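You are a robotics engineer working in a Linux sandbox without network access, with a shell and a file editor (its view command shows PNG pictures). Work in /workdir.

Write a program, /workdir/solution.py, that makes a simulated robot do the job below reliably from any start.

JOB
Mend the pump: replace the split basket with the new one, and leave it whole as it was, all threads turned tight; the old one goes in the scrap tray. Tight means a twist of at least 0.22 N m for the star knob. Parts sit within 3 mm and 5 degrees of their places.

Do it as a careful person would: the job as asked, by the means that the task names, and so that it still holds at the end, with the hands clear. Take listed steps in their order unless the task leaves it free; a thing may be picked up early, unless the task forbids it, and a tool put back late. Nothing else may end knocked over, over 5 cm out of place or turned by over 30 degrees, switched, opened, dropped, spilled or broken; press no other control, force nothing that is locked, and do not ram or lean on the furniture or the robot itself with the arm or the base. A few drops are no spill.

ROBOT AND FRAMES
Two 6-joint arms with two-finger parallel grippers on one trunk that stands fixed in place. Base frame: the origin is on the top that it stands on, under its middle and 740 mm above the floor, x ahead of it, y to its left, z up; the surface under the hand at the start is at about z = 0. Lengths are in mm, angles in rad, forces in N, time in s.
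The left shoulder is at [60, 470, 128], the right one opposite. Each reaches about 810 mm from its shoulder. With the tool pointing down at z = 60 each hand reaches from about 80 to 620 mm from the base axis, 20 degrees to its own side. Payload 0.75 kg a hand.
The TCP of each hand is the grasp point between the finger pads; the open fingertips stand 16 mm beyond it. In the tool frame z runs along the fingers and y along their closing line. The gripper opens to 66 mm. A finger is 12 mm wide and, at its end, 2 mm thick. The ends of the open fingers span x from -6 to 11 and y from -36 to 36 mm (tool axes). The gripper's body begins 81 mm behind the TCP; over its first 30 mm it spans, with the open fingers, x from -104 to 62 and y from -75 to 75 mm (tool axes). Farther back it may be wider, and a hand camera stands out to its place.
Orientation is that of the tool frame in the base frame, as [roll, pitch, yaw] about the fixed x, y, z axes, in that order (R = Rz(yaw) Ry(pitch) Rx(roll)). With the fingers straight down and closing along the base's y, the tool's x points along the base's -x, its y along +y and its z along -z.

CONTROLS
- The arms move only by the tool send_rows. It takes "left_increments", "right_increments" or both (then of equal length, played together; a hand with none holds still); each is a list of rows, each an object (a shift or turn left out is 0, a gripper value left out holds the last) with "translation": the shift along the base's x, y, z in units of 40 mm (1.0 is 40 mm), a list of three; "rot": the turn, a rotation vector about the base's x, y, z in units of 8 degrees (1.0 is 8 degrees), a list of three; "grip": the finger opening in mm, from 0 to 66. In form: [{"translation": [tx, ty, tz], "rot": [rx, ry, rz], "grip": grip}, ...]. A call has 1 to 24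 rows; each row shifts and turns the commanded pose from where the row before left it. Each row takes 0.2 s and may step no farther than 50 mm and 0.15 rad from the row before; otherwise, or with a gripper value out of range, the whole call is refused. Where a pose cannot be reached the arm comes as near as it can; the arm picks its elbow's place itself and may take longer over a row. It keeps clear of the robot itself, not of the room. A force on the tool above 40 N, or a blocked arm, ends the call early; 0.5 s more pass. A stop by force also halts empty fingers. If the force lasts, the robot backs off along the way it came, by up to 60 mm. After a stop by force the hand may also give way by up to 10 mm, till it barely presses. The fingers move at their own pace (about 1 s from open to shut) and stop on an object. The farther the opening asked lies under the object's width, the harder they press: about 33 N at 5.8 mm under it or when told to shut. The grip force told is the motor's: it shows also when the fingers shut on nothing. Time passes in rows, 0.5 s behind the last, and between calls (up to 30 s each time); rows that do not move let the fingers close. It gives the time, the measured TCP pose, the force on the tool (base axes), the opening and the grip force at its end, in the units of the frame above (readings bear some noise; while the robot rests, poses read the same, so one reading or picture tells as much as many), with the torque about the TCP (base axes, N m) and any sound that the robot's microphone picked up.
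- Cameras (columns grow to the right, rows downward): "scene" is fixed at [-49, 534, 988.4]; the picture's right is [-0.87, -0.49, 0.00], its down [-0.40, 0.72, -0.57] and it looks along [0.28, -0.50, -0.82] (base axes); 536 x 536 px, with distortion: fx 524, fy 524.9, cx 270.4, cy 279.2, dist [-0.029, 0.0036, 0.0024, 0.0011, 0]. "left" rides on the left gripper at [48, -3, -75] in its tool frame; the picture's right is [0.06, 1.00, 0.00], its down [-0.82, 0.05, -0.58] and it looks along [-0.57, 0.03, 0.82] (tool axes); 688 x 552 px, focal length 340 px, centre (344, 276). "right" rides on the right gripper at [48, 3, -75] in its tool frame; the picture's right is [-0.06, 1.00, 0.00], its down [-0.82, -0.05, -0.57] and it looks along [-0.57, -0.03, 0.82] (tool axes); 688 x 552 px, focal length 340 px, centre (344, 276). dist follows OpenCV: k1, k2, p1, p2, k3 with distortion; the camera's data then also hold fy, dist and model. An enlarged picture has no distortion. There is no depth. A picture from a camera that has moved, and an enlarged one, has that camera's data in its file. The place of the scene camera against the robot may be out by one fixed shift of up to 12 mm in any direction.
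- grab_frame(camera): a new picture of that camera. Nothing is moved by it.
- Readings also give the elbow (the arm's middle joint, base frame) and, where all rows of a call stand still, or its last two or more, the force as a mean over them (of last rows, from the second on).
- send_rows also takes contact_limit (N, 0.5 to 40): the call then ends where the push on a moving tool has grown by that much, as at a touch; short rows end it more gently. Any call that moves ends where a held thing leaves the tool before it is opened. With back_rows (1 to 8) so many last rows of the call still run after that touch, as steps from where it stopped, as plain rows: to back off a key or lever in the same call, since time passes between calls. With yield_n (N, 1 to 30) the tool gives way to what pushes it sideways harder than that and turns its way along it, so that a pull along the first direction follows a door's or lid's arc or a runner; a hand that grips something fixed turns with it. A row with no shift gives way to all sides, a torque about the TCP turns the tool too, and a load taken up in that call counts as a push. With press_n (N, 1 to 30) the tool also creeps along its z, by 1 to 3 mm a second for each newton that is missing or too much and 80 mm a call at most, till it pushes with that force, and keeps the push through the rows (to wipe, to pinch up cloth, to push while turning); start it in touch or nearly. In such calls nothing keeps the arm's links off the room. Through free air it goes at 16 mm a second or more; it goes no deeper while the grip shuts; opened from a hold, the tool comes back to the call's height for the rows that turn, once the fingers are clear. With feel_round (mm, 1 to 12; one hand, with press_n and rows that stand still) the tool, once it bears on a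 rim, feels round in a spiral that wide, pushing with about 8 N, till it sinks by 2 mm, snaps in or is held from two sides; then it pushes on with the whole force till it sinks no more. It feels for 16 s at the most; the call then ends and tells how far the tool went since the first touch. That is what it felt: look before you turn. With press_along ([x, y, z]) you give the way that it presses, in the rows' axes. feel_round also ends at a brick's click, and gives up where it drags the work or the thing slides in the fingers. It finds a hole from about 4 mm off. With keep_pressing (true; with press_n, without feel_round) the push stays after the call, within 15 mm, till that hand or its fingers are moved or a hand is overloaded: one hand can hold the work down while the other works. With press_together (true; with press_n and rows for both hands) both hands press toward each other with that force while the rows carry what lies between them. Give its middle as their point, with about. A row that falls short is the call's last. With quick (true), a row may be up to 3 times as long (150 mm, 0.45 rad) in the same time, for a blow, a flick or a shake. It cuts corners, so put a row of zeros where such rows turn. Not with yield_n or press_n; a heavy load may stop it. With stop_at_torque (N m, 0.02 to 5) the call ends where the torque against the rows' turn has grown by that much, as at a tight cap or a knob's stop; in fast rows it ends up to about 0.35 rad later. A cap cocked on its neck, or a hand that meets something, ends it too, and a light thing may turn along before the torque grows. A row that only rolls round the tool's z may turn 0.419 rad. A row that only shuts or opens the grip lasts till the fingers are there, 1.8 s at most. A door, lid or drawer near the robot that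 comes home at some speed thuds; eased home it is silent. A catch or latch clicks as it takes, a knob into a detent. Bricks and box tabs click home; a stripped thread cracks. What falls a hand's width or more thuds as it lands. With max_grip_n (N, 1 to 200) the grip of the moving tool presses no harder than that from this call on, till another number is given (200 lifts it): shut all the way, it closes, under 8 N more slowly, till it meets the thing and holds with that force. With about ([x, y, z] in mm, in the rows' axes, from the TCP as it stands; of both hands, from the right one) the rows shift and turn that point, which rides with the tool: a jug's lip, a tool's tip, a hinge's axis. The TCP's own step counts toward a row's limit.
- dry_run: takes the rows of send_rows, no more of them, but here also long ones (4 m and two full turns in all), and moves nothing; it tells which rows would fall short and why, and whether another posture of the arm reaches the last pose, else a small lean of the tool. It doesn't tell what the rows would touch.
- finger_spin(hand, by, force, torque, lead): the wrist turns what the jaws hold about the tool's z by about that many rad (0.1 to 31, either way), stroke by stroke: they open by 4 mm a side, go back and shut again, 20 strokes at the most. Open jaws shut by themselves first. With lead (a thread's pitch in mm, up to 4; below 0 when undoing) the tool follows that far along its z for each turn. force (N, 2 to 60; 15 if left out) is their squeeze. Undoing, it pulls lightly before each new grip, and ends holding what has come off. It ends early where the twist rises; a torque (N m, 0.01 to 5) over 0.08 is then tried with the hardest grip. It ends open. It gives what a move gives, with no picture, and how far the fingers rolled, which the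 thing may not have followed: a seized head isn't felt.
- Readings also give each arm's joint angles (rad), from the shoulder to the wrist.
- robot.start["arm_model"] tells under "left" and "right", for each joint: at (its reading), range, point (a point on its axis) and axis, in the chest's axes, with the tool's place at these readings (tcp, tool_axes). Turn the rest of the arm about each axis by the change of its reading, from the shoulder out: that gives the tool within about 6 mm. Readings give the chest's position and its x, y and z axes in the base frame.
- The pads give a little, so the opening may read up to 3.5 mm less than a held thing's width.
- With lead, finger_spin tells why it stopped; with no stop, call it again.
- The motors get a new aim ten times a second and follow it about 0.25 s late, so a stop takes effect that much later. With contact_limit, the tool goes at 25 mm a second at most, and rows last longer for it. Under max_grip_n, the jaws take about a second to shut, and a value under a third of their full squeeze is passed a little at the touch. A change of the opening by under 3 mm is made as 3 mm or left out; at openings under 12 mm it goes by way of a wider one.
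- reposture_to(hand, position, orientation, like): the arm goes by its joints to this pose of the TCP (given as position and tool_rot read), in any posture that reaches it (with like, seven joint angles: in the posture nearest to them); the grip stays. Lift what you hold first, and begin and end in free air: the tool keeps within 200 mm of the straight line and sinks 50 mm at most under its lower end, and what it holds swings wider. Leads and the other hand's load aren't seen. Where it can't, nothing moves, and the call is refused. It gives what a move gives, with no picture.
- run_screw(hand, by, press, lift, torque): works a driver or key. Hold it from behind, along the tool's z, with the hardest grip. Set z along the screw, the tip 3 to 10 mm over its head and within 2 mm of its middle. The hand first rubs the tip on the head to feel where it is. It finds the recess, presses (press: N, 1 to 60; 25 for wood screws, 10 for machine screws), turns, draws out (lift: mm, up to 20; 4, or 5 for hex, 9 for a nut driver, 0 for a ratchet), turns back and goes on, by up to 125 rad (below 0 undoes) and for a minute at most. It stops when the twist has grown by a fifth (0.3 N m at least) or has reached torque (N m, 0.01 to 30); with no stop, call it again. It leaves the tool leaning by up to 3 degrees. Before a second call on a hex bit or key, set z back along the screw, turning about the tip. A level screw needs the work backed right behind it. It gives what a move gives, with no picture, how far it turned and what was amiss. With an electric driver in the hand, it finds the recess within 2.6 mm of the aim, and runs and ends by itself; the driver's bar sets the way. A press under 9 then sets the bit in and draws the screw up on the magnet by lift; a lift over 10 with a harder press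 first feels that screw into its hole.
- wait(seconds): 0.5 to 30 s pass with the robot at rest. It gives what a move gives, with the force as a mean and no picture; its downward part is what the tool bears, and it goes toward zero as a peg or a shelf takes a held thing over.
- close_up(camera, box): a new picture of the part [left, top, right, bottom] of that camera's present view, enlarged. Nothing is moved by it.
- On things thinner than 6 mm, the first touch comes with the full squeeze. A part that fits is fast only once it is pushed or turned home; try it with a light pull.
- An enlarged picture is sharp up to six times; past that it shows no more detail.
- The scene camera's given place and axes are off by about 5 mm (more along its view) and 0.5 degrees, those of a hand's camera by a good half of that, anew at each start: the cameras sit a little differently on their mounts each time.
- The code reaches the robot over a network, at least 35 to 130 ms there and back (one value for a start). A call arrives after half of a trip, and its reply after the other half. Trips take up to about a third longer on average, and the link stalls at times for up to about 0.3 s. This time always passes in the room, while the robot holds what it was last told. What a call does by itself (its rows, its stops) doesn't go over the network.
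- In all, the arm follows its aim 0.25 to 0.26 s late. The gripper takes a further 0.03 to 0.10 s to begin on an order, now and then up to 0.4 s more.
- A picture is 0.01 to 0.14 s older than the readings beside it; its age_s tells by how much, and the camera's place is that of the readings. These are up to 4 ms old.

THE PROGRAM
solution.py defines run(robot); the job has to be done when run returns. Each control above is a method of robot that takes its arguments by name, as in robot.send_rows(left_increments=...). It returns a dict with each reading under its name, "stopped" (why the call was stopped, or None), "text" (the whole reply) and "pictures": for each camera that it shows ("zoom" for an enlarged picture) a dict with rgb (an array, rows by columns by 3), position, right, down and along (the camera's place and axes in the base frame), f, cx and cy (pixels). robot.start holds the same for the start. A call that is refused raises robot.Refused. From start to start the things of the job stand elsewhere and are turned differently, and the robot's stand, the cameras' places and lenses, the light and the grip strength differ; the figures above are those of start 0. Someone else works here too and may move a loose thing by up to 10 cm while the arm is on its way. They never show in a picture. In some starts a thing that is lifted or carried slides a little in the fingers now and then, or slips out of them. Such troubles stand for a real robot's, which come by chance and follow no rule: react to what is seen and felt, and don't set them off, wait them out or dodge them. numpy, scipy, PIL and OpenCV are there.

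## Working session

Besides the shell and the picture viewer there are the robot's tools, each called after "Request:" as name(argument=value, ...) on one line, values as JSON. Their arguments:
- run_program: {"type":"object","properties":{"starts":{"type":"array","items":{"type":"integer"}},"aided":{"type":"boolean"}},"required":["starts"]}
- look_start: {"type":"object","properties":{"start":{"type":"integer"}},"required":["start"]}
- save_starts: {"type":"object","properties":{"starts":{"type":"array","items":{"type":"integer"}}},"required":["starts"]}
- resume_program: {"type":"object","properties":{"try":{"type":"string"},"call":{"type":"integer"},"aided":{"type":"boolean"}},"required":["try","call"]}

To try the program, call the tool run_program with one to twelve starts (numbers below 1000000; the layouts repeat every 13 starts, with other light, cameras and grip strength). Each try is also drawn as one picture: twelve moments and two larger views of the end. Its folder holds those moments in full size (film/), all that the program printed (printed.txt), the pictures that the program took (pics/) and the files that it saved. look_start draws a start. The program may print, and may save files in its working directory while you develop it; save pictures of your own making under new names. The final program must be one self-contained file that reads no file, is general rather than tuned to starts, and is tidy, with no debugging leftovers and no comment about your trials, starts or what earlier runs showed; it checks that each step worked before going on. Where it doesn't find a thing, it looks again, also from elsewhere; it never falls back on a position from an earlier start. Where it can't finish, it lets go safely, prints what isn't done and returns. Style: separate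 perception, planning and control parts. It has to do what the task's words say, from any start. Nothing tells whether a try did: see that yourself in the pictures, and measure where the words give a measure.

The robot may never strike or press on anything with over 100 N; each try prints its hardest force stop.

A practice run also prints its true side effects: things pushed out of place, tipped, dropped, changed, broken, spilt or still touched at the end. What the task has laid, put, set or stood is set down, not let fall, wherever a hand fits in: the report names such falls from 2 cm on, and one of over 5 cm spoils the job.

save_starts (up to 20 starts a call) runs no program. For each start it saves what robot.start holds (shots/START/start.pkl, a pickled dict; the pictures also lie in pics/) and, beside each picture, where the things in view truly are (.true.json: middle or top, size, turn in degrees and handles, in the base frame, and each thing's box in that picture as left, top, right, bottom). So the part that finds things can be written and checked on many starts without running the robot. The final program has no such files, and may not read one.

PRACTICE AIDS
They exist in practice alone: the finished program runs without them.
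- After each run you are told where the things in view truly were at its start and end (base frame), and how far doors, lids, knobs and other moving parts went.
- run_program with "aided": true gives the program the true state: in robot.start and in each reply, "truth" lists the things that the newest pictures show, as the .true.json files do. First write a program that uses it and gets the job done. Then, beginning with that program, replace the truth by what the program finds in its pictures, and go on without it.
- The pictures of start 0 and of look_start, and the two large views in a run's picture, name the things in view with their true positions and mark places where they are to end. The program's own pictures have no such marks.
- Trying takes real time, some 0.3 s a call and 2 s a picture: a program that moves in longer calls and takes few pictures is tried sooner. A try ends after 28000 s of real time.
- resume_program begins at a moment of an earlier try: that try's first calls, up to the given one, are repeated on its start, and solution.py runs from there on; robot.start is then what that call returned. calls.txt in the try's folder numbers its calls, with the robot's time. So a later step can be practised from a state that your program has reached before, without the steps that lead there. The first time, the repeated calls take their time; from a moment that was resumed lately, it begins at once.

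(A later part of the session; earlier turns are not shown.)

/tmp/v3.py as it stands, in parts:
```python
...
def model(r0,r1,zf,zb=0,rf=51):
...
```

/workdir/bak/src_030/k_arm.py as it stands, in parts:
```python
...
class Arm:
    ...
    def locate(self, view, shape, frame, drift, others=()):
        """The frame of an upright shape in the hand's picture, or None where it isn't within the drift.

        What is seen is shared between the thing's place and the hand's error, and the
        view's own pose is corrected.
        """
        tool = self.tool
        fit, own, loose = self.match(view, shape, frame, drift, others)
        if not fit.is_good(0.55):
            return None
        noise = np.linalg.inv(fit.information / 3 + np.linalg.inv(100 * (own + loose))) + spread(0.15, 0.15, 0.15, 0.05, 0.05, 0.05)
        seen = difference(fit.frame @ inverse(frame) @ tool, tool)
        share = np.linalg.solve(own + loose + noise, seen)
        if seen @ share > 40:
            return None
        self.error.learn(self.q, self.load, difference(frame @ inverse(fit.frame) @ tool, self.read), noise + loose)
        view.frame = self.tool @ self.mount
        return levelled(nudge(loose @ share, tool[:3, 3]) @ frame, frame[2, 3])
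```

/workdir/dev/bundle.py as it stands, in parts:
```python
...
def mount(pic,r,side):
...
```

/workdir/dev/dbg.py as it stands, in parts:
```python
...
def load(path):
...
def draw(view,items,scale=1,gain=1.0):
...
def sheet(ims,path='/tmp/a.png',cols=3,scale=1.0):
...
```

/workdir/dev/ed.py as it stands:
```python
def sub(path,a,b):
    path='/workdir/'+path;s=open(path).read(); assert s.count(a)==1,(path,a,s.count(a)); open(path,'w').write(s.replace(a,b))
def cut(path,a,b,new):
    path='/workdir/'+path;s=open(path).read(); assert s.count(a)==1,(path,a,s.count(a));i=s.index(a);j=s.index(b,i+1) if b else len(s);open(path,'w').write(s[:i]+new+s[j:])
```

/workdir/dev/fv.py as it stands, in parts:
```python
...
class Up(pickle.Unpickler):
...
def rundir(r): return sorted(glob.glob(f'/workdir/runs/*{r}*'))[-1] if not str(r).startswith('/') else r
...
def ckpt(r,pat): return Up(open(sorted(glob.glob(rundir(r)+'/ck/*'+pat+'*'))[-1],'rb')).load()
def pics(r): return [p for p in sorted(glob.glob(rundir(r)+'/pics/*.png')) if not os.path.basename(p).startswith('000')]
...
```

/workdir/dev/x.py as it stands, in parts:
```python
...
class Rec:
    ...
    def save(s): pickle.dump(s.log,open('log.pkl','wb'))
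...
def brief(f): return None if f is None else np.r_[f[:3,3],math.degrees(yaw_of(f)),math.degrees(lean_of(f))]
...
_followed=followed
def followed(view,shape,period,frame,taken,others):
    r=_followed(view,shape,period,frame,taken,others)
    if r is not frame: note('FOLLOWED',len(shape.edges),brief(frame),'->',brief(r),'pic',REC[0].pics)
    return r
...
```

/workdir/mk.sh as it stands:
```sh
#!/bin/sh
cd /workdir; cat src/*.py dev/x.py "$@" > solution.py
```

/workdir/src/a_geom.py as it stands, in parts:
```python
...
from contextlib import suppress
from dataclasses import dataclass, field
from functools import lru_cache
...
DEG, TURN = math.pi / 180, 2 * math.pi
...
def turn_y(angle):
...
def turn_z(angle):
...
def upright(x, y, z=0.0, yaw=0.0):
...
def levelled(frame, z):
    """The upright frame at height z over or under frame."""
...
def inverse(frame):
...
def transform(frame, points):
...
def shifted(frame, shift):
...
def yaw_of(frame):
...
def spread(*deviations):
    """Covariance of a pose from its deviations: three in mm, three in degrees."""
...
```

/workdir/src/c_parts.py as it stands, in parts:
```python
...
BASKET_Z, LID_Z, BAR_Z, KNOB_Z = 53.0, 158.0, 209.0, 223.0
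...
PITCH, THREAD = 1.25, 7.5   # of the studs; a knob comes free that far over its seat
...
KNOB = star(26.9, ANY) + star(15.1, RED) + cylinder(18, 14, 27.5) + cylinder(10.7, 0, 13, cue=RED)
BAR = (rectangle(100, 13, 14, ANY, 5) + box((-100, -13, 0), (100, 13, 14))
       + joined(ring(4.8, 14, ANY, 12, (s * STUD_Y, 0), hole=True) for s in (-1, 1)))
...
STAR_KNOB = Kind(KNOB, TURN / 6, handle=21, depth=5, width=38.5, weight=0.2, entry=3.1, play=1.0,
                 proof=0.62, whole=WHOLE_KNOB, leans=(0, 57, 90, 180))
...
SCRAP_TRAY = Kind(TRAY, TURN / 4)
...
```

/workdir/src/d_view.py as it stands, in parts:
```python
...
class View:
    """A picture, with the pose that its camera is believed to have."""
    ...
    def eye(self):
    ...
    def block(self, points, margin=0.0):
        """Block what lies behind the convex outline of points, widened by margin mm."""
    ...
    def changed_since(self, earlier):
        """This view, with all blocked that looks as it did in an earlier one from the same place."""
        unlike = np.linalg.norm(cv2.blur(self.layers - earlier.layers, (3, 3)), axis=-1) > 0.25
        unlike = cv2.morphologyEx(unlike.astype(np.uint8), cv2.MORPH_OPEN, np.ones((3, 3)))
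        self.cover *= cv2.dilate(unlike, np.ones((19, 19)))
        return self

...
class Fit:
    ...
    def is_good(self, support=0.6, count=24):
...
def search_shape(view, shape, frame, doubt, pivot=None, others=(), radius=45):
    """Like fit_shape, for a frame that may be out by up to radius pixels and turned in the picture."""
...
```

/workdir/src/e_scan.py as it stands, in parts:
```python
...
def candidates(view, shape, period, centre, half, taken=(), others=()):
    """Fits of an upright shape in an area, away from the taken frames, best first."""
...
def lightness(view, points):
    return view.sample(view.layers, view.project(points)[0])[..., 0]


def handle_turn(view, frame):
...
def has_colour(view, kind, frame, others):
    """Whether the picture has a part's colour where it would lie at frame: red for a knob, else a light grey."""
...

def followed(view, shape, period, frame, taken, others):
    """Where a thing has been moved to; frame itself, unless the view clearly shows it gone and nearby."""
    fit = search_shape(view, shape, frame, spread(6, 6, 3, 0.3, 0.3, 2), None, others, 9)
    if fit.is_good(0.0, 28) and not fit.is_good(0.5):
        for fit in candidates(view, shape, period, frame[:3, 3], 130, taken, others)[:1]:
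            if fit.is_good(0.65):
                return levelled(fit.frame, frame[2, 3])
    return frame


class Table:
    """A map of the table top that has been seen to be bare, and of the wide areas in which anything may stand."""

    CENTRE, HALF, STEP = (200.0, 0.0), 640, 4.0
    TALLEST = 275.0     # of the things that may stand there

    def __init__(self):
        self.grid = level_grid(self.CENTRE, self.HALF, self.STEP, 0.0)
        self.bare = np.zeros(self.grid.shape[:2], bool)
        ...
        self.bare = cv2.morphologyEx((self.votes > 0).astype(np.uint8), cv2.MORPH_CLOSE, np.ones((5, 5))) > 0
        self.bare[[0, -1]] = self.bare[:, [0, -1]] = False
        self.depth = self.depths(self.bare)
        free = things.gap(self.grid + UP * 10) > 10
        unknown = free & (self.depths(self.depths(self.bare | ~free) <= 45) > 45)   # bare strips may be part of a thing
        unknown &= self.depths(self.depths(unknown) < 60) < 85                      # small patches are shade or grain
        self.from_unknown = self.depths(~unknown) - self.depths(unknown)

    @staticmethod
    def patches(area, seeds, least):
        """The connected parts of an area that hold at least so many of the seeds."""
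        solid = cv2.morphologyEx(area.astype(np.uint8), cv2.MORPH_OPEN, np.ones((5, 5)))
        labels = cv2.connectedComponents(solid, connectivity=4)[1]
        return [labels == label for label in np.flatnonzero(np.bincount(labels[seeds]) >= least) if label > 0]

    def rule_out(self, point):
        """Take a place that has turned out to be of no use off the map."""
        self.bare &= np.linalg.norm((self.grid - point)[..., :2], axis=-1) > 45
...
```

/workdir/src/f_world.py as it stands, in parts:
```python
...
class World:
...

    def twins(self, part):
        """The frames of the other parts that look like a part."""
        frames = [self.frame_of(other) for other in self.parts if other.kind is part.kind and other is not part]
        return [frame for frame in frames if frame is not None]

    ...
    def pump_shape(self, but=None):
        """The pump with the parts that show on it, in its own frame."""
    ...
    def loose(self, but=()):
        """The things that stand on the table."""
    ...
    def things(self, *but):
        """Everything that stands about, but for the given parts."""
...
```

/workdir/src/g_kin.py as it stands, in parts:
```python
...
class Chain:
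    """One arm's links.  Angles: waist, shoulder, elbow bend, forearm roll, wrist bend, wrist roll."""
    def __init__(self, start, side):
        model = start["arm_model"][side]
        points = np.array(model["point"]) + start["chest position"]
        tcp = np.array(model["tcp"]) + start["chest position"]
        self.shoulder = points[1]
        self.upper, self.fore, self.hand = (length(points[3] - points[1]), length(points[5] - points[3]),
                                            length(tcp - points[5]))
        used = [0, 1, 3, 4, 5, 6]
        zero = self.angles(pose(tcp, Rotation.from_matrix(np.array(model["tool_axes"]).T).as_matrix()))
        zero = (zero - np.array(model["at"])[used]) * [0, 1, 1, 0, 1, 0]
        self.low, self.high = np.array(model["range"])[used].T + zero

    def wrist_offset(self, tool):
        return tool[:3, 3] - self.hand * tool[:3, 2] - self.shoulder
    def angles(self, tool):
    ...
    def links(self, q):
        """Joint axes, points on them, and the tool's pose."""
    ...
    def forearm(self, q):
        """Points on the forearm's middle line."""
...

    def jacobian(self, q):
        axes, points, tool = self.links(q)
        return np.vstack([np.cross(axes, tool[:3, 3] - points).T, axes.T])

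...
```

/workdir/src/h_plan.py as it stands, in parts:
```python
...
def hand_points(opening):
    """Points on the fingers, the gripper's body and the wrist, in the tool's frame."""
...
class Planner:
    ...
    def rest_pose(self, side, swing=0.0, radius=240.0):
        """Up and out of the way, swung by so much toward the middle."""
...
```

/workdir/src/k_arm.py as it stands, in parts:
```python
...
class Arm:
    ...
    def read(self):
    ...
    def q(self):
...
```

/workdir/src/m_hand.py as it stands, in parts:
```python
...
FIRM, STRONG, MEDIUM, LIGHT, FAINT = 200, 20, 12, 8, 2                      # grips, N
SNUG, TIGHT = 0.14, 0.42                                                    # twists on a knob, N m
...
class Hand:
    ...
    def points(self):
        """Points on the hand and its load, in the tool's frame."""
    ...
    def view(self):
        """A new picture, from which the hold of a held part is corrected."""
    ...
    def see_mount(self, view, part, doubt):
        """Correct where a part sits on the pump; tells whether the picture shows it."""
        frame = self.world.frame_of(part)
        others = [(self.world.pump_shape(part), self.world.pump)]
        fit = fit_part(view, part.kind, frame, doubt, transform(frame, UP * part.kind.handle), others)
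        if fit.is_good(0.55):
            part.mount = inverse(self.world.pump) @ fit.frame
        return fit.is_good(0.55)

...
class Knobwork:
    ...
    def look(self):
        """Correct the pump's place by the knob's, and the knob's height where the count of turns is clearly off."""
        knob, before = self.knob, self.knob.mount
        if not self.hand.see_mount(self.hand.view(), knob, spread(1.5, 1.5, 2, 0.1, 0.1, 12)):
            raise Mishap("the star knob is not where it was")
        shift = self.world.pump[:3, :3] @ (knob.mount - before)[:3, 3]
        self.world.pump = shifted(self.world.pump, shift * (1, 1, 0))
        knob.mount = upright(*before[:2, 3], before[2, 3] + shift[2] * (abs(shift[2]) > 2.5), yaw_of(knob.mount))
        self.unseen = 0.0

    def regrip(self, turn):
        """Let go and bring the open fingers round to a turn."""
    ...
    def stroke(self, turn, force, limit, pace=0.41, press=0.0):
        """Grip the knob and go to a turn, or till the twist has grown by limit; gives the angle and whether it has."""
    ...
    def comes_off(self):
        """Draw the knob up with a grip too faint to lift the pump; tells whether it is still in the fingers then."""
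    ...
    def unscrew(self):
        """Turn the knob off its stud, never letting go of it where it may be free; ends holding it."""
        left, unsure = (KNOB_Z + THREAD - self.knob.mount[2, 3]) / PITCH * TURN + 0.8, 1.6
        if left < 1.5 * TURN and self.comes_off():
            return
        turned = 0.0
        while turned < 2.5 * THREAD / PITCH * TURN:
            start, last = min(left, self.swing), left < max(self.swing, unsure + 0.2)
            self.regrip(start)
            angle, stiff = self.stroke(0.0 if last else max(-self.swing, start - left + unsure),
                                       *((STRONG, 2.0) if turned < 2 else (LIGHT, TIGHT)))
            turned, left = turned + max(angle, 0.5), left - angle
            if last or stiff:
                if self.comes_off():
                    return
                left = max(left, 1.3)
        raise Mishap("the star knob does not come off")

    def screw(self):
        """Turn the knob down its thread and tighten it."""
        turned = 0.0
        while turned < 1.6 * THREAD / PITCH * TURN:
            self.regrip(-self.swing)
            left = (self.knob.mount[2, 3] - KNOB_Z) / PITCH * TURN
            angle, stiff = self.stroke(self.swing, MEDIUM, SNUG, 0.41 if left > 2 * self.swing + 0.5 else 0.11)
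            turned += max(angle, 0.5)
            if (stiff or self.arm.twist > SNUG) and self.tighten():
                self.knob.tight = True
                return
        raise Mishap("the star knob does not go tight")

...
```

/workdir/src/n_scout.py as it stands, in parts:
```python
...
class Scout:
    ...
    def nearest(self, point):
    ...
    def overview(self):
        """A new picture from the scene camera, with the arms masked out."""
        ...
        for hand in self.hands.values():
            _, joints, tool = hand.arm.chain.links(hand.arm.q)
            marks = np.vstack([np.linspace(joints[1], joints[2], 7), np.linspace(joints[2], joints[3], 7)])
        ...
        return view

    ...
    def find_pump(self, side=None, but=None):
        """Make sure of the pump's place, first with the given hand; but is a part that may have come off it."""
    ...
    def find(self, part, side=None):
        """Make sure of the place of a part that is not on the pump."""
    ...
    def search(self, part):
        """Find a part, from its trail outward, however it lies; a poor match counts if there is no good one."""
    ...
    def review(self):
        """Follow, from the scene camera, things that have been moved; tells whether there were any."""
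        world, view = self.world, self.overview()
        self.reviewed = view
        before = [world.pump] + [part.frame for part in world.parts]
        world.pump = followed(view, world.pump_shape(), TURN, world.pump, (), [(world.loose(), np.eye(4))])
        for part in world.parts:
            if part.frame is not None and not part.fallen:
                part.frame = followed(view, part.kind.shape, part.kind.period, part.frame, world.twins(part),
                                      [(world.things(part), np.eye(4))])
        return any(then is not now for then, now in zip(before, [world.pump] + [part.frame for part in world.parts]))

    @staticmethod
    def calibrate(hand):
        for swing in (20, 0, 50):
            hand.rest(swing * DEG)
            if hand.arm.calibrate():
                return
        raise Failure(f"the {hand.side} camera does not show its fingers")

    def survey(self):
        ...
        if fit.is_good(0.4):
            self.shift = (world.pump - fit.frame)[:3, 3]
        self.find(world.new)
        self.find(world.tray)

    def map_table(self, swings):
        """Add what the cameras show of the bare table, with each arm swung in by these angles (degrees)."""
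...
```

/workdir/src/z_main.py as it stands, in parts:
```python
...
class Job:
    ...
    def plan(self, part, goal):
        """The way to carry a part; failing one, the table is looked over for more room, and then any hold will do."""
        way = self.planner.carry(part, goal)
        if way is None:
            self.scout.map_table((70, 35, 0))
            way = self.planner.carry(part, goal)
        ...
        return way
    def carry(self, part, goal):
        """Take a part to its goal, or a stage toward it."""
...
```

```bash
cd /workdir; grep -n "=====\|plan \|FOLLOWED\|FAILED\|!!" runs/036_start162/notes.txt | cut -c1-170 | tail -32; ls runs/036_start162/ck; cat dev/ps4.py; cat dev/env.py
```

```text
35:  34  ===== star knob table t 57.0 real 61
36:  35    plan right tilt 18 cost 38 None
42:  37    plan right tilt 18 cost 38 None
135: 163  ===== star knob table t 448.6 real 470
136: 164    plan right tilt 0 cost 2 None
142: 166    plan right tilt 0 cost 2 None
181: 201        !! Mishap send stopped in row 10 (right hand): the held thing left the tool; the commanded pose is now the measured one
202: 227  ===== clamp bar table t 585.4 real 607
203: 228    plan right tilt 4 cost 13 None
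209: 231    plan right tilt 4 cost 14 None
232: 256  ===== strainer lid table t 634.6 real 651
233: 257    plan right tilt 16 cost 14 None
239: 259    plan right tilt 16 cost 14 None
262: 283  ===== split basket tray t 680.6 real 695
263: 284    plan left tilt 32 cost 30 None
275: 289    plan left tilt 32 cost 30 None
290: 304    FOLLOWED 114 [ 100.1 -136.9    0.    82.9    0. ] -> [ 24.4 -81.3   0.    0.3   0. ] pic 59
306: 320  ===== new basket seat t 747.4 real 755
307: 321    plan right tilt 20 cost 25 None
320: 326    plan right tilt 20 cost 25 None
354: 355  ===== strainer lid seat t 818.2 real 818
355: 356    plan right tilt 16 cost 14 None
366: 360    plan right tilt 16 cost 14 None
401: 383  ===== clamp bar seat t 864.6 real 863
409: 403     !! Failure plan no hand can bring the clamp bar to the seat
410: 403  FAILED Failure('no hand can bring the clamp bar to the seat')
0034_star_knob_table.pkl
0163_star_knob_table.pkl
0227_clamp_bar_table.pkl
0256_strainer_lid_table.pkl
0283_split_basket_tray.pkl
0320_new_basket_seat.pkl
0355_strainer_lid_seat.pkl
0383_clamp_bar_seat.pkl
0403_failed.pkl
0403_mishap.pkl
0404_end.pkl
# planner-only walk through the job: least leeway on each route
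exec(open('/workdir/dev/fv.py').read().split("if __name__")[0])
import time
def walk(r):
    n,J=Up(open(sorted(glob.glob(rundir(r)+'/ck/*star_knob_table*'))[0],'rb')).load();W,P=J.world,J.planner;t0=time.time();out=[]
    print(r,int(r.split('start')[1])%13,'berths',P.keep_berths(),end=' ')
    at={s:P.rest_pose(s) for s in P.chains}
    def go(side,goal,pts):
        rt=P.route(side,at[side],goal,pts,W.things()+NO_GO);ch=P.chains[side]
        if rt is None: at[side]=goal;return 'X'
        qs=[ch.angles(p) for p in [at[side]]+rt];at[side]=goal
        m=min(P.gaps(side,q,transform(ch.tool(q),pts),NO_GO)[1] for a,b in zip(qs,qs[1:]) for q in np.linspace(a,b,15))
        return '%d'%m if m<10 else '.'
    for part,goal in J.steps:
        for _ in range(3):
            c=P.carry(part,goal)
            if c is None: out.append('NONE');break
            f,on=W.frame_of(part),part.mount is not None;s=''
            for o in P.chains:
                if o!=c.side and length((at[o]-P.rest_pose(o))[:3,3])>1: s+='r'+go(o,P.rest_pose(o),hand_points(OPEN))+' '
            look=next(P.look_poses(c.side,f[:3,3]+UP*60,280),None)
            s+='L? ' if look is None else 'l'+go(c.side,look,hand_points(OPEN))+' '
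            s+=go(c.side,backed(f@inverse(c.hold)),hand_points(opening_for(part)))
            part.frame=part.mount=None;at[c.side]=shifted(f@inverse(c.hold),UP*lift_for(part,on))
            dst=c.relay if c.relay is not None else P.places(c.side,part,c.hold,c.goal)[0][1]
            pts=np.vstack([hand_points(part.kind.width),transform(c.hold,part.kind.shape.skin())])
            s+=' '+go(c.side,shifted(dst@inverse(c.hold),UP*lift_for(part,c.goal==SEAT)),pts)
            at[c.side]=backed(dst@inverse(c.hold))
            if c.goal==SEAT: part.mount,part.berth=part.seat,None
            else: part.frame=dst
            out.append('%s%s c%d t%d %s'%(part.name[:2] if 'st' not in part.name[:2] else part.name.split()[1][:2],c.side[0].upper(),c.cost,tilt_of(c.hold)/DEG,s))
            if c.goal==goal:break
    print('%.0fs\n   '%(time.time()-t0),' | '.join(out),flush=True)
for r in sys.argv[1:]: walk(r)
import glob
for _f in sorted(glob.glob('/workdir/src/*.py'))+['/workdir/dev/dbg.py','/workdir/dev/bundle.py']:
    exec(compile(open(_f).read(),_f,'exec'))
```

```bash
cd /workdir; cat > /tmp/us.py <<'E'
import re,glob,sys,collections
rows=[]
for d in sorted(sum([glob.glob(f'/workdir/runs/{r}_start*') for r in sys.argv[1:]],[])):
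    try: L=open(d+'/notes.txt').read().split('\n')
    except: continue
    cur=None;n=0
    for i,l in enumerate(L):
        if '# unscrew' in l:
            z=[x for x in L[max(0,i-6):i] if 'fit part' in x]
            dz=float(re.findall(r'-?\d+\.\d*',z[-1].split('[')[1])[2]) if z else None
            n+=1;cur=dict(d=d[-12:],sw=float(l.split()[-1]),dz=dz,cum=0,ev=[],last=0,n=n);rows.append(cur)
        elif cur is not None:
            m=re.search(r'stroke \S+ -> (\S+)',l)
            if m: cur['last']=cur['cum'];cur['cum']+=float(m.group(1))
            m=re.search(r'comes_off (\w+)',l)
            if m:
                cur['ev'].append('%.1f/%.1f%s'%(cur['last'],cur['cum'],m.group(1)[0]))
                if m.group(1)=='True': cur=None
            elif '=====' in l or 'EMPTY' in l: cur['ev'].append('%.1f/%.1fX'%(cur['last'],cur['cum']));cur=None
F=[];T=[];
for r in rows:
    if r['n']<=2 and r['cum']>25:
        for e in r['ev']:
            v=float(e.split('/')[1][:-1]);(F if e[-1]=='F' else T if e[-1]=='T' else []).append(v)
print('fail',sorted(F)[-25:]);print('ok',sorted(T)[:25])
import numpy as np
dz=np.array([r['dz'] for r in rows if r['n']<=2 and r['dz'] is not None]);print('dz',len(dz),dz.mean(),dz.std(),dz.min(),dz.max())
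for r in rows:
    if r['n']<=2 and r['cum']>25 and (float(r['ev'][-1].split('/')[0])>37.6 and len(r['ev'])==1 or r['ev'][-1][-1]=='X'): print(r['d'],r['sw'],r['dz'],r['ev'])
E
python3 /tmp/us.py 036 034 033 032 030 028; grep -c FOLLOWED runs/03[2346]_start*/notes.txt | grep -v ":0"; grep -h -A0 FOLLOWED runs/03[46]_start*/notes.txt | cut -c1-150; cat dev/fv.py | head -40
```

```text
fail [37.2, 37.2, 37.3, 37.3, 37.3, 37.4, 37.4, 37.4, 37.4, 37.4, 37.4, 37.5, 37.5, 37.5, 37.5, 37.6, 37.7, 37.7, 37.7, 37.7, 37.7, 37.8, 37.8, 38.7, 39.6]
ok [37.7, 37.7, 37.7, 37.8, 37.8, 37.8, 37.8, 37.8, 37.9, 37.9, 37.9, 37.9, 37.9, 37.9, 38.0, 38.0, 38.0, 38.0, 38.0, 38.0, 38.0, 38.1, 38.1, 38.1, 38.1]
dz 114 0.0008771929824561426 0.179421885478366 -0.6 0.3
/028_start69 0.79 -0.3 ['38.3/39.1T']
/028_start70 0.96 -0.2 ['37.9/38.8T']
/028_start71 0.7 -0.3 ['38.5/39.2T']
/030_start93 0.7 -0.4 ['38.7/39.4T']
/030_start95 0.96 -0.1 ['37.7/38.6T']
/030_start97 0.79 -0.2 ['38.0/38.8T']
/030_start99 0.79 -0.2 ['37.7/38.5T']
032_start119 0.79 -0.2 ['37.7/38.4T']
032_start123 0.79 -0.3 ['38.4/39.2T']
032_start125 0.79 -0.2 ['37.9/38.7T']
032_start128 2.6 -0.2 ['37.7/39.3T']
033_start136 0.79 -0.4 ['39.1/39.9T']
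033_start138 0.79 -0.3 ['38.2/39.0T']
034_start141 2.6 -0.3 ['38.3/39.9T']
034_start145 1.22 -0.2 ['38.0/39.2T']
034_start145 0.79 -0.4 ['38.8/39.6F', '38.8/39.6X']
034_start149 0.7 -0.2 ['37.9/38.6T']
034_start151 0.79 -0.3 ['38.2/39.0T']
036_start158 0.96 -0.2 ['37.7/38.7T']
036_start158 0.79 -0.6 ['39.2/40.0X']
036_start162 0.7 -0.3 ['38.2/38.9T']
runs/032_start120/notes.txt:2
runs/032_start123/notes.txt:1
runs/032_start125/notes.txt:1
runs/032_start128/notes.txt:1
runs/033_start138/notes.txt:1
runs/034_start147/notes.txt:1
runs/036_start162/notes.txt:1
 308    FOLLOWED 152 [402.1 184.7   0.   91.3   0. ] -> [388.5 182.7   0.   86.6   0. ] pic 68
--
 304    FOLLOWED 114 [ 100.1 -136.9    0.    82.9    0. ] -> [ 24.4 -81.3   0.    0.3   0. ] pic 59
exec(open('/workdir/dev/env.py').read())
import sys
G=globals()
class Up(pickle.Unpickler):
    def persistent_load(s,k): return None if k=='@robot' else G[k]
def rundir(r): return sorted(glob.glob(f'/workdir/runs/*{r}*'))[-1] if not str(r).startswith('/') else r
def fits(r): return Up(open(rundir(r)+'/fits.pkl','rb')).load()
def ckpt(r,pat): return Up(open(sorted(glob.glob(rundir(r)+'/ck/*'+pat+'*'))[-1],'rb')).load()
def pics(r): return [p for p in sorted(glob.glob(rundir(r)+'/pics/*.png')) if not os.path.basename(p).startswith('000')]
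def fview(r,f):
    v=View(load(pics(r)[f[1]-1]),f[3]);v.cover*=1-np.unpackbits(f[4])[:v.cover.size].reshape(v.cover.shape);return v
def fdraw(r,f,scale=1,which=7,gain=1.3):
    v=fview(r,f);im=draw(v,[(f[5],f[which],f[10])],scale,gain);cv2.putText(im,f'{f[0]} p{f[1]} {f[2]} {f[8]:.2f}/{f[9]}',(5,20),0,.7,(255,255,0),2);return im
if __name__=='__main__':
    r=sys.argv[1];F=fits(r);want=[int(a) for a in sys.argv[2:]]
    sheet([fdraw(r,f) for f in F if f[1] in want],cols=3,scale=1 if len(want)<3 else .75)
```

```bash
cd /workdir; cat dev/dbg.py | head -40; cat > /tmp/f1.py <<'E'
exec(open('/workdir/dev/fv.py').read().split("if __name__")[0])
P=pics('036_start162');print(P[58])
n,J=ckpt('036_start162','0283');W=J.world
v=View(load(P[58]));v.frame=shifted(v.frame,J.scout.shift)
a=draw(v,[(BAR,upright(100.1,-136.9,0,82.9*DEG),[]),(BAR,upright(24.4,-81.3,0,0.3*DEG),[])],2,1.3)
b=cv2.resize(v.rgb,None,fx=2,fy=2)
c=cv2.resize(load('/workdir/runs/035_start163/pics/454_scene.png')['rgb'],None,fx=2,fy=2)
from PIL import Image
Image.fromarray(np.hstack([a[500:1072,60:560],b[500:1072,60:560],c[500:1072,100:600]])).save('/tmp/a.png')
E
python3 /tmp/f1.py
```

```text
import json,pickle,glob,os,cv2,numpy as np
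np.set_printoptions(precision=2,suppress=True,linewidth=200)
def load(path):
    path=path.replace('.png','')
    d=json.load(open(path+'.json'));d['rgb']=cv2.imread(path+'.png')[:,:,::-1].copy();return d
COL=[(255,255,0),(0,255,0),(0,255,255),(255,0,255),(0,128,255)]
def draw(view,items,scale=1,gain=1.0):
    im=cv2.resize(np.clip(view.rgb*gain,0,255).astype(np.uint8),None,fx=scale,fy=scale,interpolation=cv2.INTER_CUBIC)
    for it in items:
        shape,frame=it[:2];others=it[2] if len(it)>2 else ()
        e=visible_edges(view,shape,frame,others)
        if not len(e):continue
        px,n=edge_pixels(view,e,frame)
        for p,c in zip(px,e[:,9]):
            q=(p+.5)*scale-.5
            cv2.circle(im,(int(round(q[0]*16)),int(round(q[1]*16))),12,COL[int(c)],-1,cv2.LINE_AA,4)
    return im
def sheet(ims,path='/tmp/a.png',cols=3,scale=1.0):
    if scale!=1: ims=[cv2.resize(i,None,fx=scale,fy=scale,interpolation=cv2.INTER_AREA) for i in ims]
    h=max(i.shape[0] for i in ims);w=max(i.shape[1] for i in ims);cols=min(cols,len(ims))
    W=np.zeros((h*((len(ims)+cols-1)//cols),w*cols,3),np.uint8)
    for j,i in enumerate(ims): W[(j//cols)*h:(j//cols)*h+i.shape[0],(j%cols)*w:(j%cols)*w+i.shape[1]]=i
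    cv2.imwrite(path,W[:,:,::-1])
def truth(s,name=None):
    T=json.load(open(f'/workdir/shots/{s}/pics/000_scene.true.json'));T=T if isinstance(T,list) else T['things']
    if name is None: return T
    k=[t for t in T if t['name']==name][0];return upright(*k.get('centre',k.get('top'))[:2],0,k['yaw']*DEG)
with suppress(OSError): os.remove('/tmp/a.png')
/workdir/runs/036_start162/pics/345_scene.png
```

View /tmp/a.png

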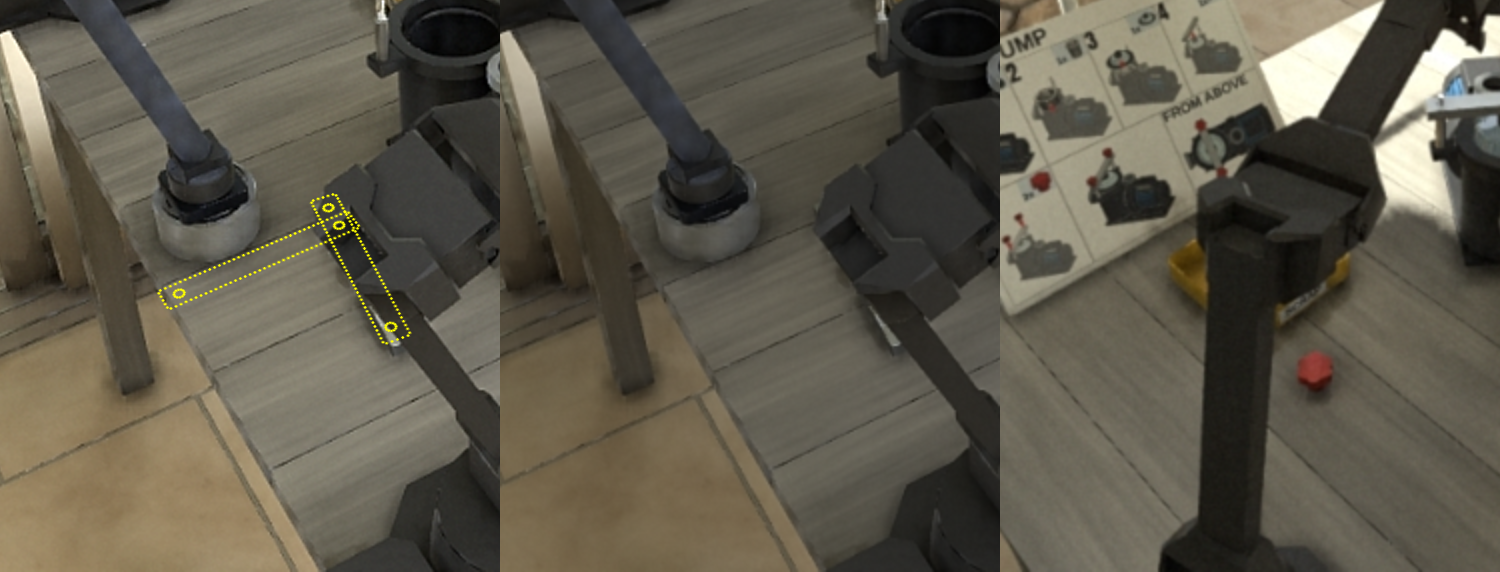

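```bash
cd /workdir; ls runs/035_start163/pics/*scene.png | sed 's/.*\///;s/_scene.png//' | tr '\n' ' '; echo; cat > /tmp/f2.py <<'E'
exec(open('/workdir/dev/fv.py').read().split("if __name__")[0])
n,J=ckpt('036_start163','clamp_bar_seat');W=J.world;print([brief.round() for brief in [k.frame[:3,3] for k in W.knobs]],J.scout.shift)
def masked(path,rest):
    v=View(load(path));v.frame=shifted(v.frame,J.scout.shift)
    for side in rest:
        ch=J.planner.chains[side];q=ch.angles(J.planner.rest_pose(side))
        _,joints,tool=ch.links(q)
        marks=np.vstack([np.linspace(joints[1],joints[2],7),np.linspace(joints[2],joints[3],7)])
        for f in range(len(marks)-1): v.block(marks[f:f+2],45)
        v.block(transform(tool,hand_points(66)))
    return v
v=masked('/workdir/runs/035_start163/pics/454_scene.png',[])
f=candidates(v,KNOB,TURN/6,W.knobs[0].frame[:3,3],130)[0];k=levelled(f.frame,0);print(k[:3,3],f.support)
ims=[]
for p in sorted(glob.glob('/workdir/runs/035_start163/pics/*scene.png')):
    if 100<int(os.path.basename(p)[:3])<455:
        v=masked(p,['left']);o=[(W.things(W.knobs[0]),np.eye(4))]
        fit=search_shape(v,KNOB,k,spread(6,6,3,.3,.3,2),None,o,9)
        r=followed(v,KNOB,TURN/6,k,W.twins(W.knobs[0]),o)
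        print(os.path.basename(p),'%.2f/%d'%(fit.support,fit.count),None if r is k else r[:3,3])
        if r is not k: ims.append(draw(v,[(KNOB,k),(KNOB,r)],2,1.3)[450:,:700])
v=masked('/workdir/runs/035_start163/pics/000_scene.png',['left','right']);im=v.rgb.copy();im[v.cover<1e4,1]+=50;ims.append(im)
sheet(ims[-3:])
E
python3 /tmp/f2.py
```

```text
000 012 022 023 028 033 036 039 042 044 153 166 222 224 237 259 271 290 303 322 337 353 371 388 409 429 454 456 459 462 465 468 471 
[array([240., 277.,   0.]), array([ 261., -299.,    0.])] [-12.11  -5.67   0.  ]
[237.2  236.07   0.  ] 1.0
153_scene.png 0.29/89 [264.81 216.72   0.  ]
166_scene.png 0.90/89 None
222_scene.png 0.31/89 [333.23 122.38   0.  ]
224_scene.png 0.28/89 None
237_scene.png 0.25/89 None
259_scene.png 0.99/89 None
271_scene.png 0.99/89 None
290_scene.png 1.00/89 None
303_scene.png 0.99/89 None
322_scene.png 0.99/89 None
337_scene.png 1.00/89 None
353_scene.png 0.29/89 [150.32 123.58   0.  ]
371_scene.png 0.29/90 [150.55 123.27   0.  ]
388_scene.png 0.90/89 None
409_scene.png 1.00/89 None
429_scene.png 1.00/89 None
454_scene.png 1.00/89 None
```

View /tmp/a.png

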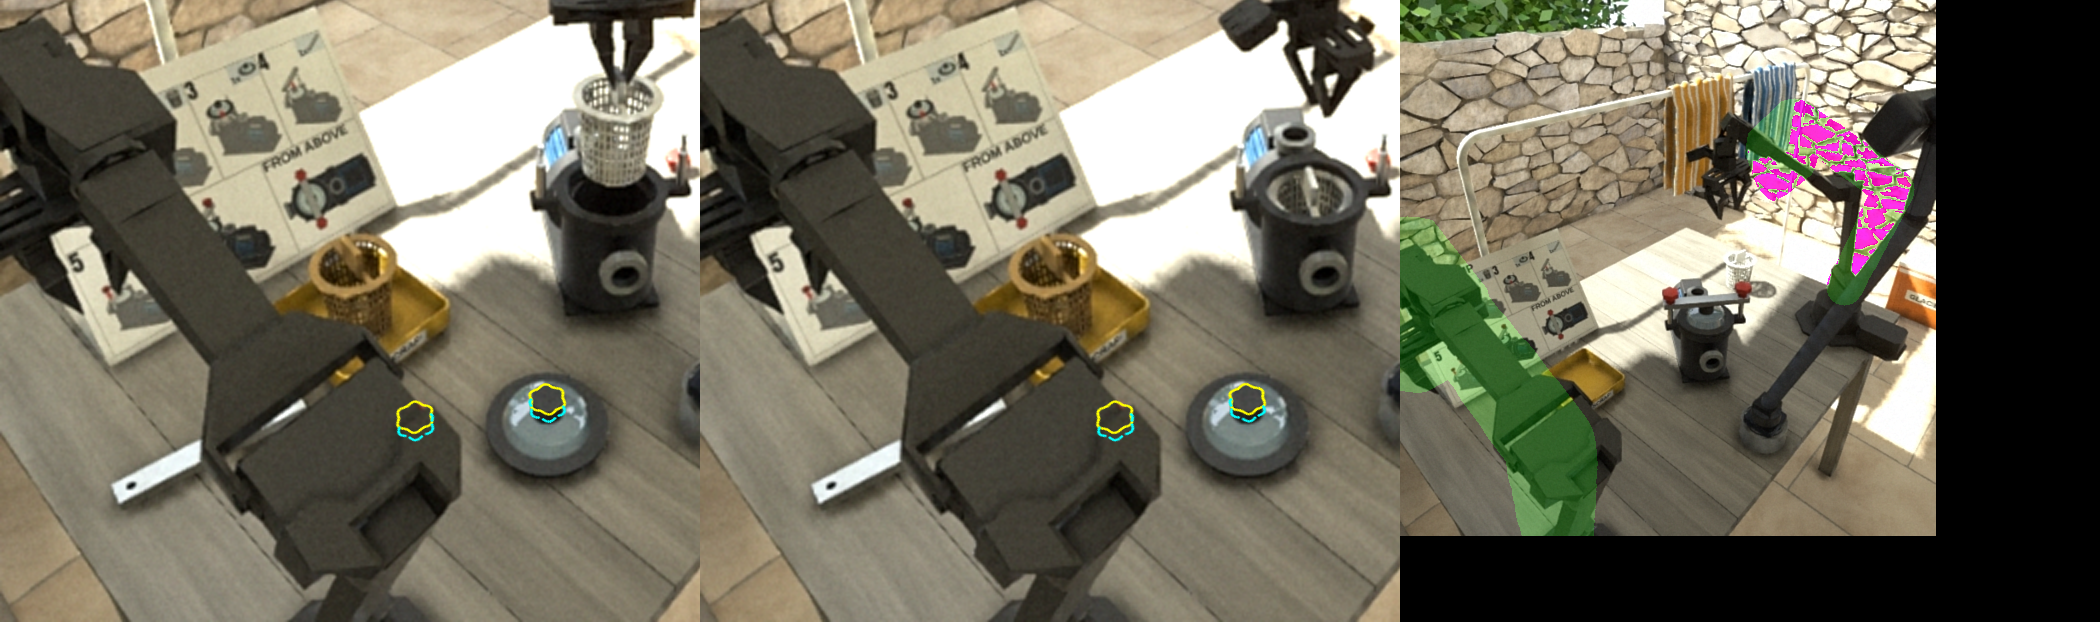

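```bash
cd /workdir; python3 - <<'E'
import sys; sys.path.insert(0,'dev')
from ed import *
S=lambda p,a,b:sub('src/'+p,a,b)
# --- knob count
S('m_hand.py','''        if fit.is_good(0.55):
            part.mount = inverse(self.world.pump) @ fit.frame
        return fit.is_good(0.55)''','''        if not fit.is_good(0.55):
            return False
        height, part.mount = part.mount[2, 3], inverse(self.world.pump) @ fit.frame
        if part.kind is STAR_KNOB and abs(part.mount[2, 3] - height) < 2.5:
            part.mount[2, 3] = height   # the count of its turns tells this far better than a picture
        return True''')
S('m_hand.py','''        """Correct the pump's place by the knob's, and the knob's height where the count of turns is clearly off."""''','''        """Correct the pump's place by the knob's."""''')
S('m_hand.py','''upright(*before[:2, 3], before[2, 3] + shift[2] * (abs(shift[2]) > 2.5), yaw_of(knob.mount))''','''upright(*before[:2, 3], knob.mount[2, 3], yaw_of(knob.mount))''')
cut('src/m_hand.py','''        """Turn the knob off its stud, never''','''            turned, left = turned + max''','''        """Turn the knob off its stud, so that it comes free in the middle of the final stroke; ends holding it."""
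        final = min(self.swing, 1.6)
        left = (KNOB_Z + THREAD - self.knob.mount[2, 3]) / PITCH * TURN + final / 2
        if left < 1.5 * TURN and self.comes_off():
            return
        turned = 0.0
        while turned < 2.5 * THREAD / PITCH * TURN:
            start, last = min(left, self.swing), left < max(self.swing, final + 0.1)
            self.regrip(start)
            angle, stiff = self.stroke(0.0 if last else max(-self.swing, start - left + final),
                                       *((STRONG, 2.0) if turned < 2 else (LIGHT, TIGHT)))
''')
S('m_hand.py','''                left = max(left, 1.3)''','''                left = max(left, final)''')
S('m_hand.py','''                self.knob.tight = True
''','''                self.knob.mount, self.knob.tight = levelled(self.knob.mount, KNOB_Z), True
''')
# --- arm outline
S('g_kin.py','''        self.low, self.high = np.array(model["range"])[used].T + zero
''','''        self.low, self.high = np.array(model["range"])[used].T + zero
        self.crook = zero[1]    # the upper arm runs this far behind the line to the elbow, and then turns a corner
''')
S('g_kin.py','''    def jacobian(self, q):''','''    def middle_line(self, q):
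        """Points along the whole arm, from the shoulder to the wrist."""
        corner = self.shoulder + self.upper * (turn_z(q[0]) @ turn_y(q[1] - self.crook))[:, 2]
        return np.vstack([np.linspace(self.shoulder, corner, 7), self.forearm(q)])

    def jacobian(self, q):''')
cut('src/n_scout.py','''            _, joints, tool = hand.arm.chain.links''','''        return view

    def views''','''            marks = hand.arm.chain.middle_line(hand.arm.q)
            for first in range(len(marks) - 1):
                view.block(marks[first:first + 2], 60 if 4 < first < 8 else 45)
            view.block(transform(hand.arm.read, hand.points()), 10)
''')
# --- following
S('a_geom.py','from dataclasses import','from copy import copy\nfrom dataclasses import')
S('d_view.py','''        self.cover *= cv2.dilate(unlike, np.ones((19, 19)))
        return self''','''        news = copy(self)
        news.cover = self.cover * cv2.dilate(unlike, np.ones((19, 19)))
        return news''')
cut('src/e_scan.py','def followed(','class Table','''def followed(view, news, shape, period, proof, frame, taken, others):
    """Where a thing has been moved to; frame itself, unless it is clearly gone and shows nearby in what has changed."""
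    fit = search_shape(view, shape, frame, spread(6, 6, 3, 0.3, 0.3, 2), None, others, 9)
    if fit.is_good(0.0, 28) and not fit.is_good(0.5):
        for fit in candidates(news, shape, period, frame[:3, 3], 130, taken + [frame], others)[:1]:
            if fit.is_good(proof, 40):
                return levelled(fit.frame, frame[2, 3])
    return frame


''')
cut('src/n_scout.py','''        world, view = self.world, self.overview()
        self.reviewed = view''','''    @staticmethod
    def calibrate''','''        world, view = self.world, self.overview()
        news, self.reviewed = view.changed_since(self.reviewed), view
        pump = followed(view, news, world.pump_shape(), TURN, 0.65, world.pump, [], [(world.loose(), np.eye(4))])
        moved, world.pump = pump is not world.pump, pump
        for part in world.standing():
            kind, others = part.kind, [(world.things(part), np.eye(4))]
            frame = followed(view, news, kind.shape, kind.period, kind.proof, part.frame, world.twins(part), others)
            if frame is not part.frame and (kind is SCRAP_TRAY or has_colour(view, kind, frame, others)):
                moved, part.frame = True, frame
        return moved

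    def take_stock(self):
        """Make sure of the places of all that stands about."""
        self.find_pump(self.nearest(self.world.pump[:3, 3]))
        for part in self.world.standing():
            self.find(part)

''')
S('n_scout.py','''            self.shift = (world.pump - fit.frame)[:3, 3]
''','''            self.shift = (world.pump - fit.frame)[:3, 3]
        self.reviewed = view
''')
S('f_world.py','''    def twins(self, part):''','''    def standing(self):
        """The parts that stand upright off the pump."""
        return [part for part in self.parts if part.frame is not None and not part.fallen]

    def twins(self, part):''')
S('z_main.py','''        """The way to carry a part; failing one, the table is looked over for more room, and then any hold will do."""
        way = self.planner.carry(part, goal)
        if way is None:
''','''        """The way to carry a part; failing one, everything is looked at again, and then any hold will do."""
        way = self.planner.carry(part, goal)
        if way is None:
            self.scout.take_stock()
''')
sub('dev/x.py','''def followed(view,shape,period,frame,taken,others):
    r=_followed(view,shape,period,frame,taken,others)''','''def followed(view,news,shape,period,proof,frame,taken,others):
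    r=_followed(view,news,shape,period,proof,frame,taken,others)''')
E
grep -n "reviewed" src/*.py; awk 'length>120{print FILENAME":"FNR}' src/*.py
cat > /tmp/f3.py <<'E'
exec(open('/workdir/dev/fv.py').read().split("if __name__")[0])
import types
ims=[]
for r,ks in (('036_start162',(2,9,14)),('036_start163',(11,18,22))):
    L=pickle.load(open(rundir(r)+'/log.pkl','rb'));n,J=ckpt(r,'end');P=pics(r);k=0;last={};sc=[]
    for n,name,kw,rep in L:
        if name=='grab_frame':
            k+=1
            if kw['camera']=='scene': sc.append((P[k-1],dict(last)))
        else: last=rep
    for i in ks:
        p,rep=sc[i];v=View(load(p));v.frame=shifted(v.frame,J.scout.shift)
        for side,h in J.hands.items():
            h.arm.reply=rep;ch=h.arm.chain;ch.crook=0.196
            marks=ch.middle_line(h.arm.q)
            for f in range(len(marks)-1): v.block(marks[f:f+2],60 if 4<f<8 else 45)
            v.block(transform(h.arm.read,hand_points(66)),10)
        im=v.rgb.copy();im[v.cover<1e4,1]=np.minimum(im[v.cover<1e4,1],200)+50;ims.append(im)
sheet(ims,scale=.85)
print(Chain(pickle.load(open('/workdir/shots/1/start.pkl','rb')),'left').crook)
E
python3 /tmp/f3.py
```

```text
src/n_scout.py:17:        self.reviewed = None        # the overview in which things were last checked
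src/n_scout.py:48:        if self.reviewed is not None:
src/n_scout.py:49:            yield self.overview().changed_since(self.reviewed), self.MIDDLE, 520
src/n_scout.py:166:        news, self.reviewed = view.changed_since(self.reviewed), view
src/n_scout.py:203:        self.reviewed = view
0.19582378196159178
```

View /tmp/a.png

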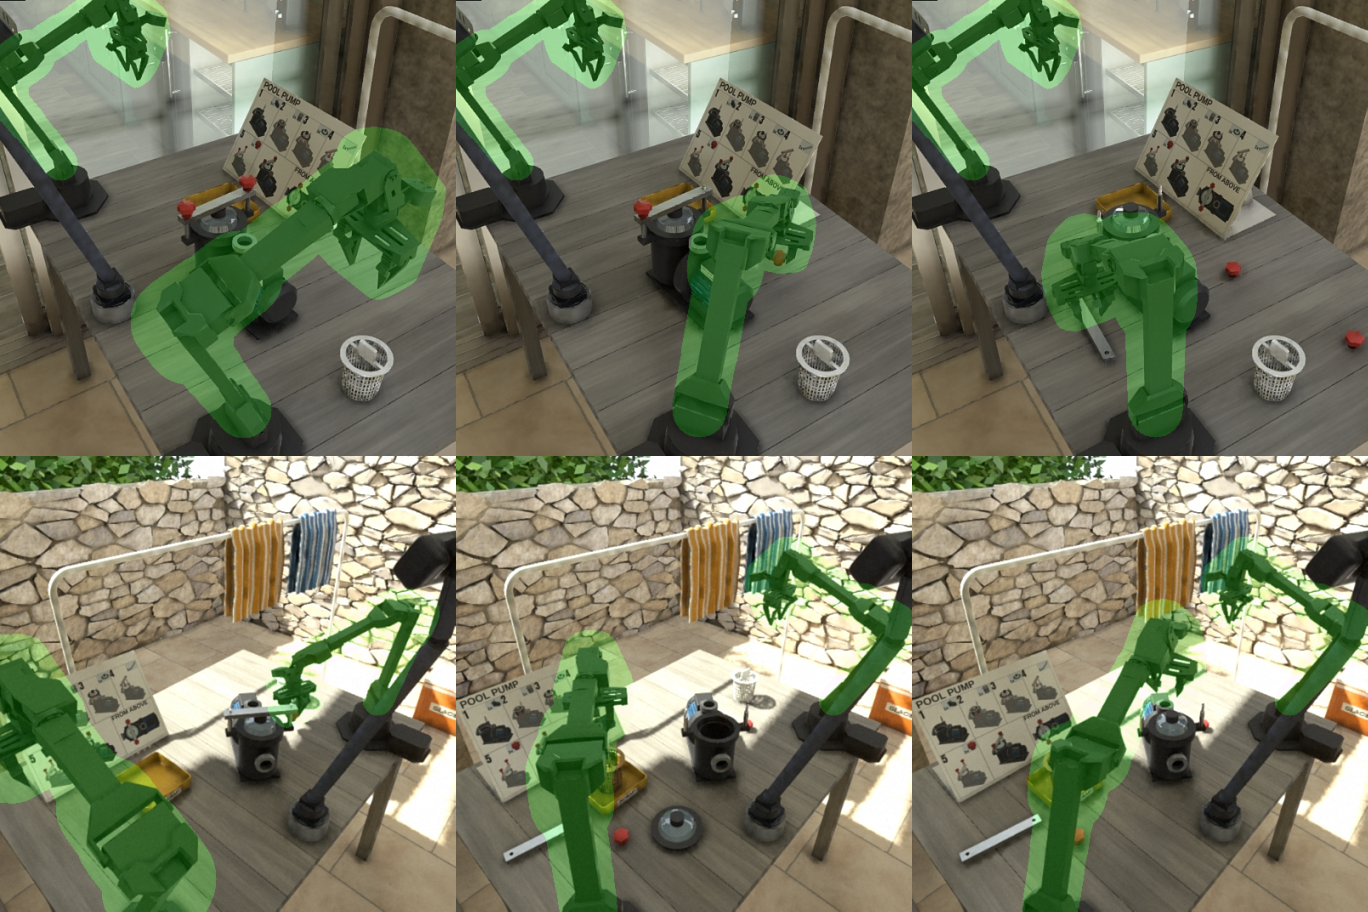

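```bash
cd /workdir; python3 - <<'E'
import sys; sys.path.insert(0,'dev')
from ed import *
S=lambda p,a,b:sub('src/'+p,a,b)
S('n_scout.py','60 if 4 < first < 8 else 45)','50)')
S('n_scout.py','''        self.reviewed = view
        self.find(world.new)
        self.find(world.tray)
''','''        self.find(world.new)
        self.find(world.tray)
        self.reviewed = view
''')
E
cat > /tmp/f4.py <<'E'
exec(open('/workdir/dev/fv.py').read().split("if __name__")[0])
class Bot:
    def grab_frame(s,camera): return {'pictures':{'scene':load(s.p)}}
def scenes(r):
    L=pickle.load(open(rundir(r)+'/log.pkl','rb'));P=pics(r);k=0;last={};sc=[]
    for n,name,kw,rep in L:
        if name=='grab_frame':
            k+=1
            if kw['camera']=='scene': sc.append((n,P[k-1],last))
        else: last=rep
    return sc
def setup(J,s):
    J.scout.robot=b=Bot();b.p=s[1]
    for h in J.hands.values(): h.arm.reply=s[2];h.arm.chain.crook=0.196
def review(J,before,now):
    setup(J,before);J.scout.reviewed=J.scout.overview();setup(J,now);old=[p.frame for p in J.world.parts]
    return J.scout.review(),[(p.name,o[:2,3].round(),p.frame[:2,3].round()) for p,o in zip(J.world.parts,old) if p.frame is not o]
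tot=0
for r in sys.argv[1:]:
    sc=scenes(r)
    for c in sorted(glob.glob(rundir(r)+'/ck/*')):
        n,J=Up(open(c,'rb')).load();nxt=[i for i,s in enumerate(sc) if s[0]>n]
        if not nxt or 'end' in c or 'failed' in c: continue
        i=nxt[0];res=review(J,sc[i-1],sc[i]);tot+=1
        if res[0] or 'mishap' in c: print(r,os.path.basename(c),res,flush=True)
print(tot,'reviews')
E
python3 /tmp/f4.py 034_start141 034_start142 034_start143 034_start144 034_start145 034_start146 036_start162 > /tmp/o1 2>&1 & python3 /tmp/f4.py 034_start147 034_start148 034_start149 034_start150 034_start151 034_start152 036_start163 > /tmp/o2 2>&1; wait; cat /tmp/o1 /tmp/o2 | cut -c1-200
```

```text
034_start143 0326_mishap.pkl (True, [('strainer lid', array([ 541., -437.]), array([ 463., -383.]))])
034_start145 0250_mishap.pkl (False, [])
034_start146 0386_mishap.pkl (False, [])
034_start146 0598_mishap.pkl (True, [('star knob', array([403., 360.]), array([323., 364.]))])
72 reviews
034_start149 0336_mishap.pkl (True, [('strainer lid', array([ 523., -402.]), array([ 615., -386.]))])
034_start150 0350_mishap.pkl (False, [])
72 reviews
```

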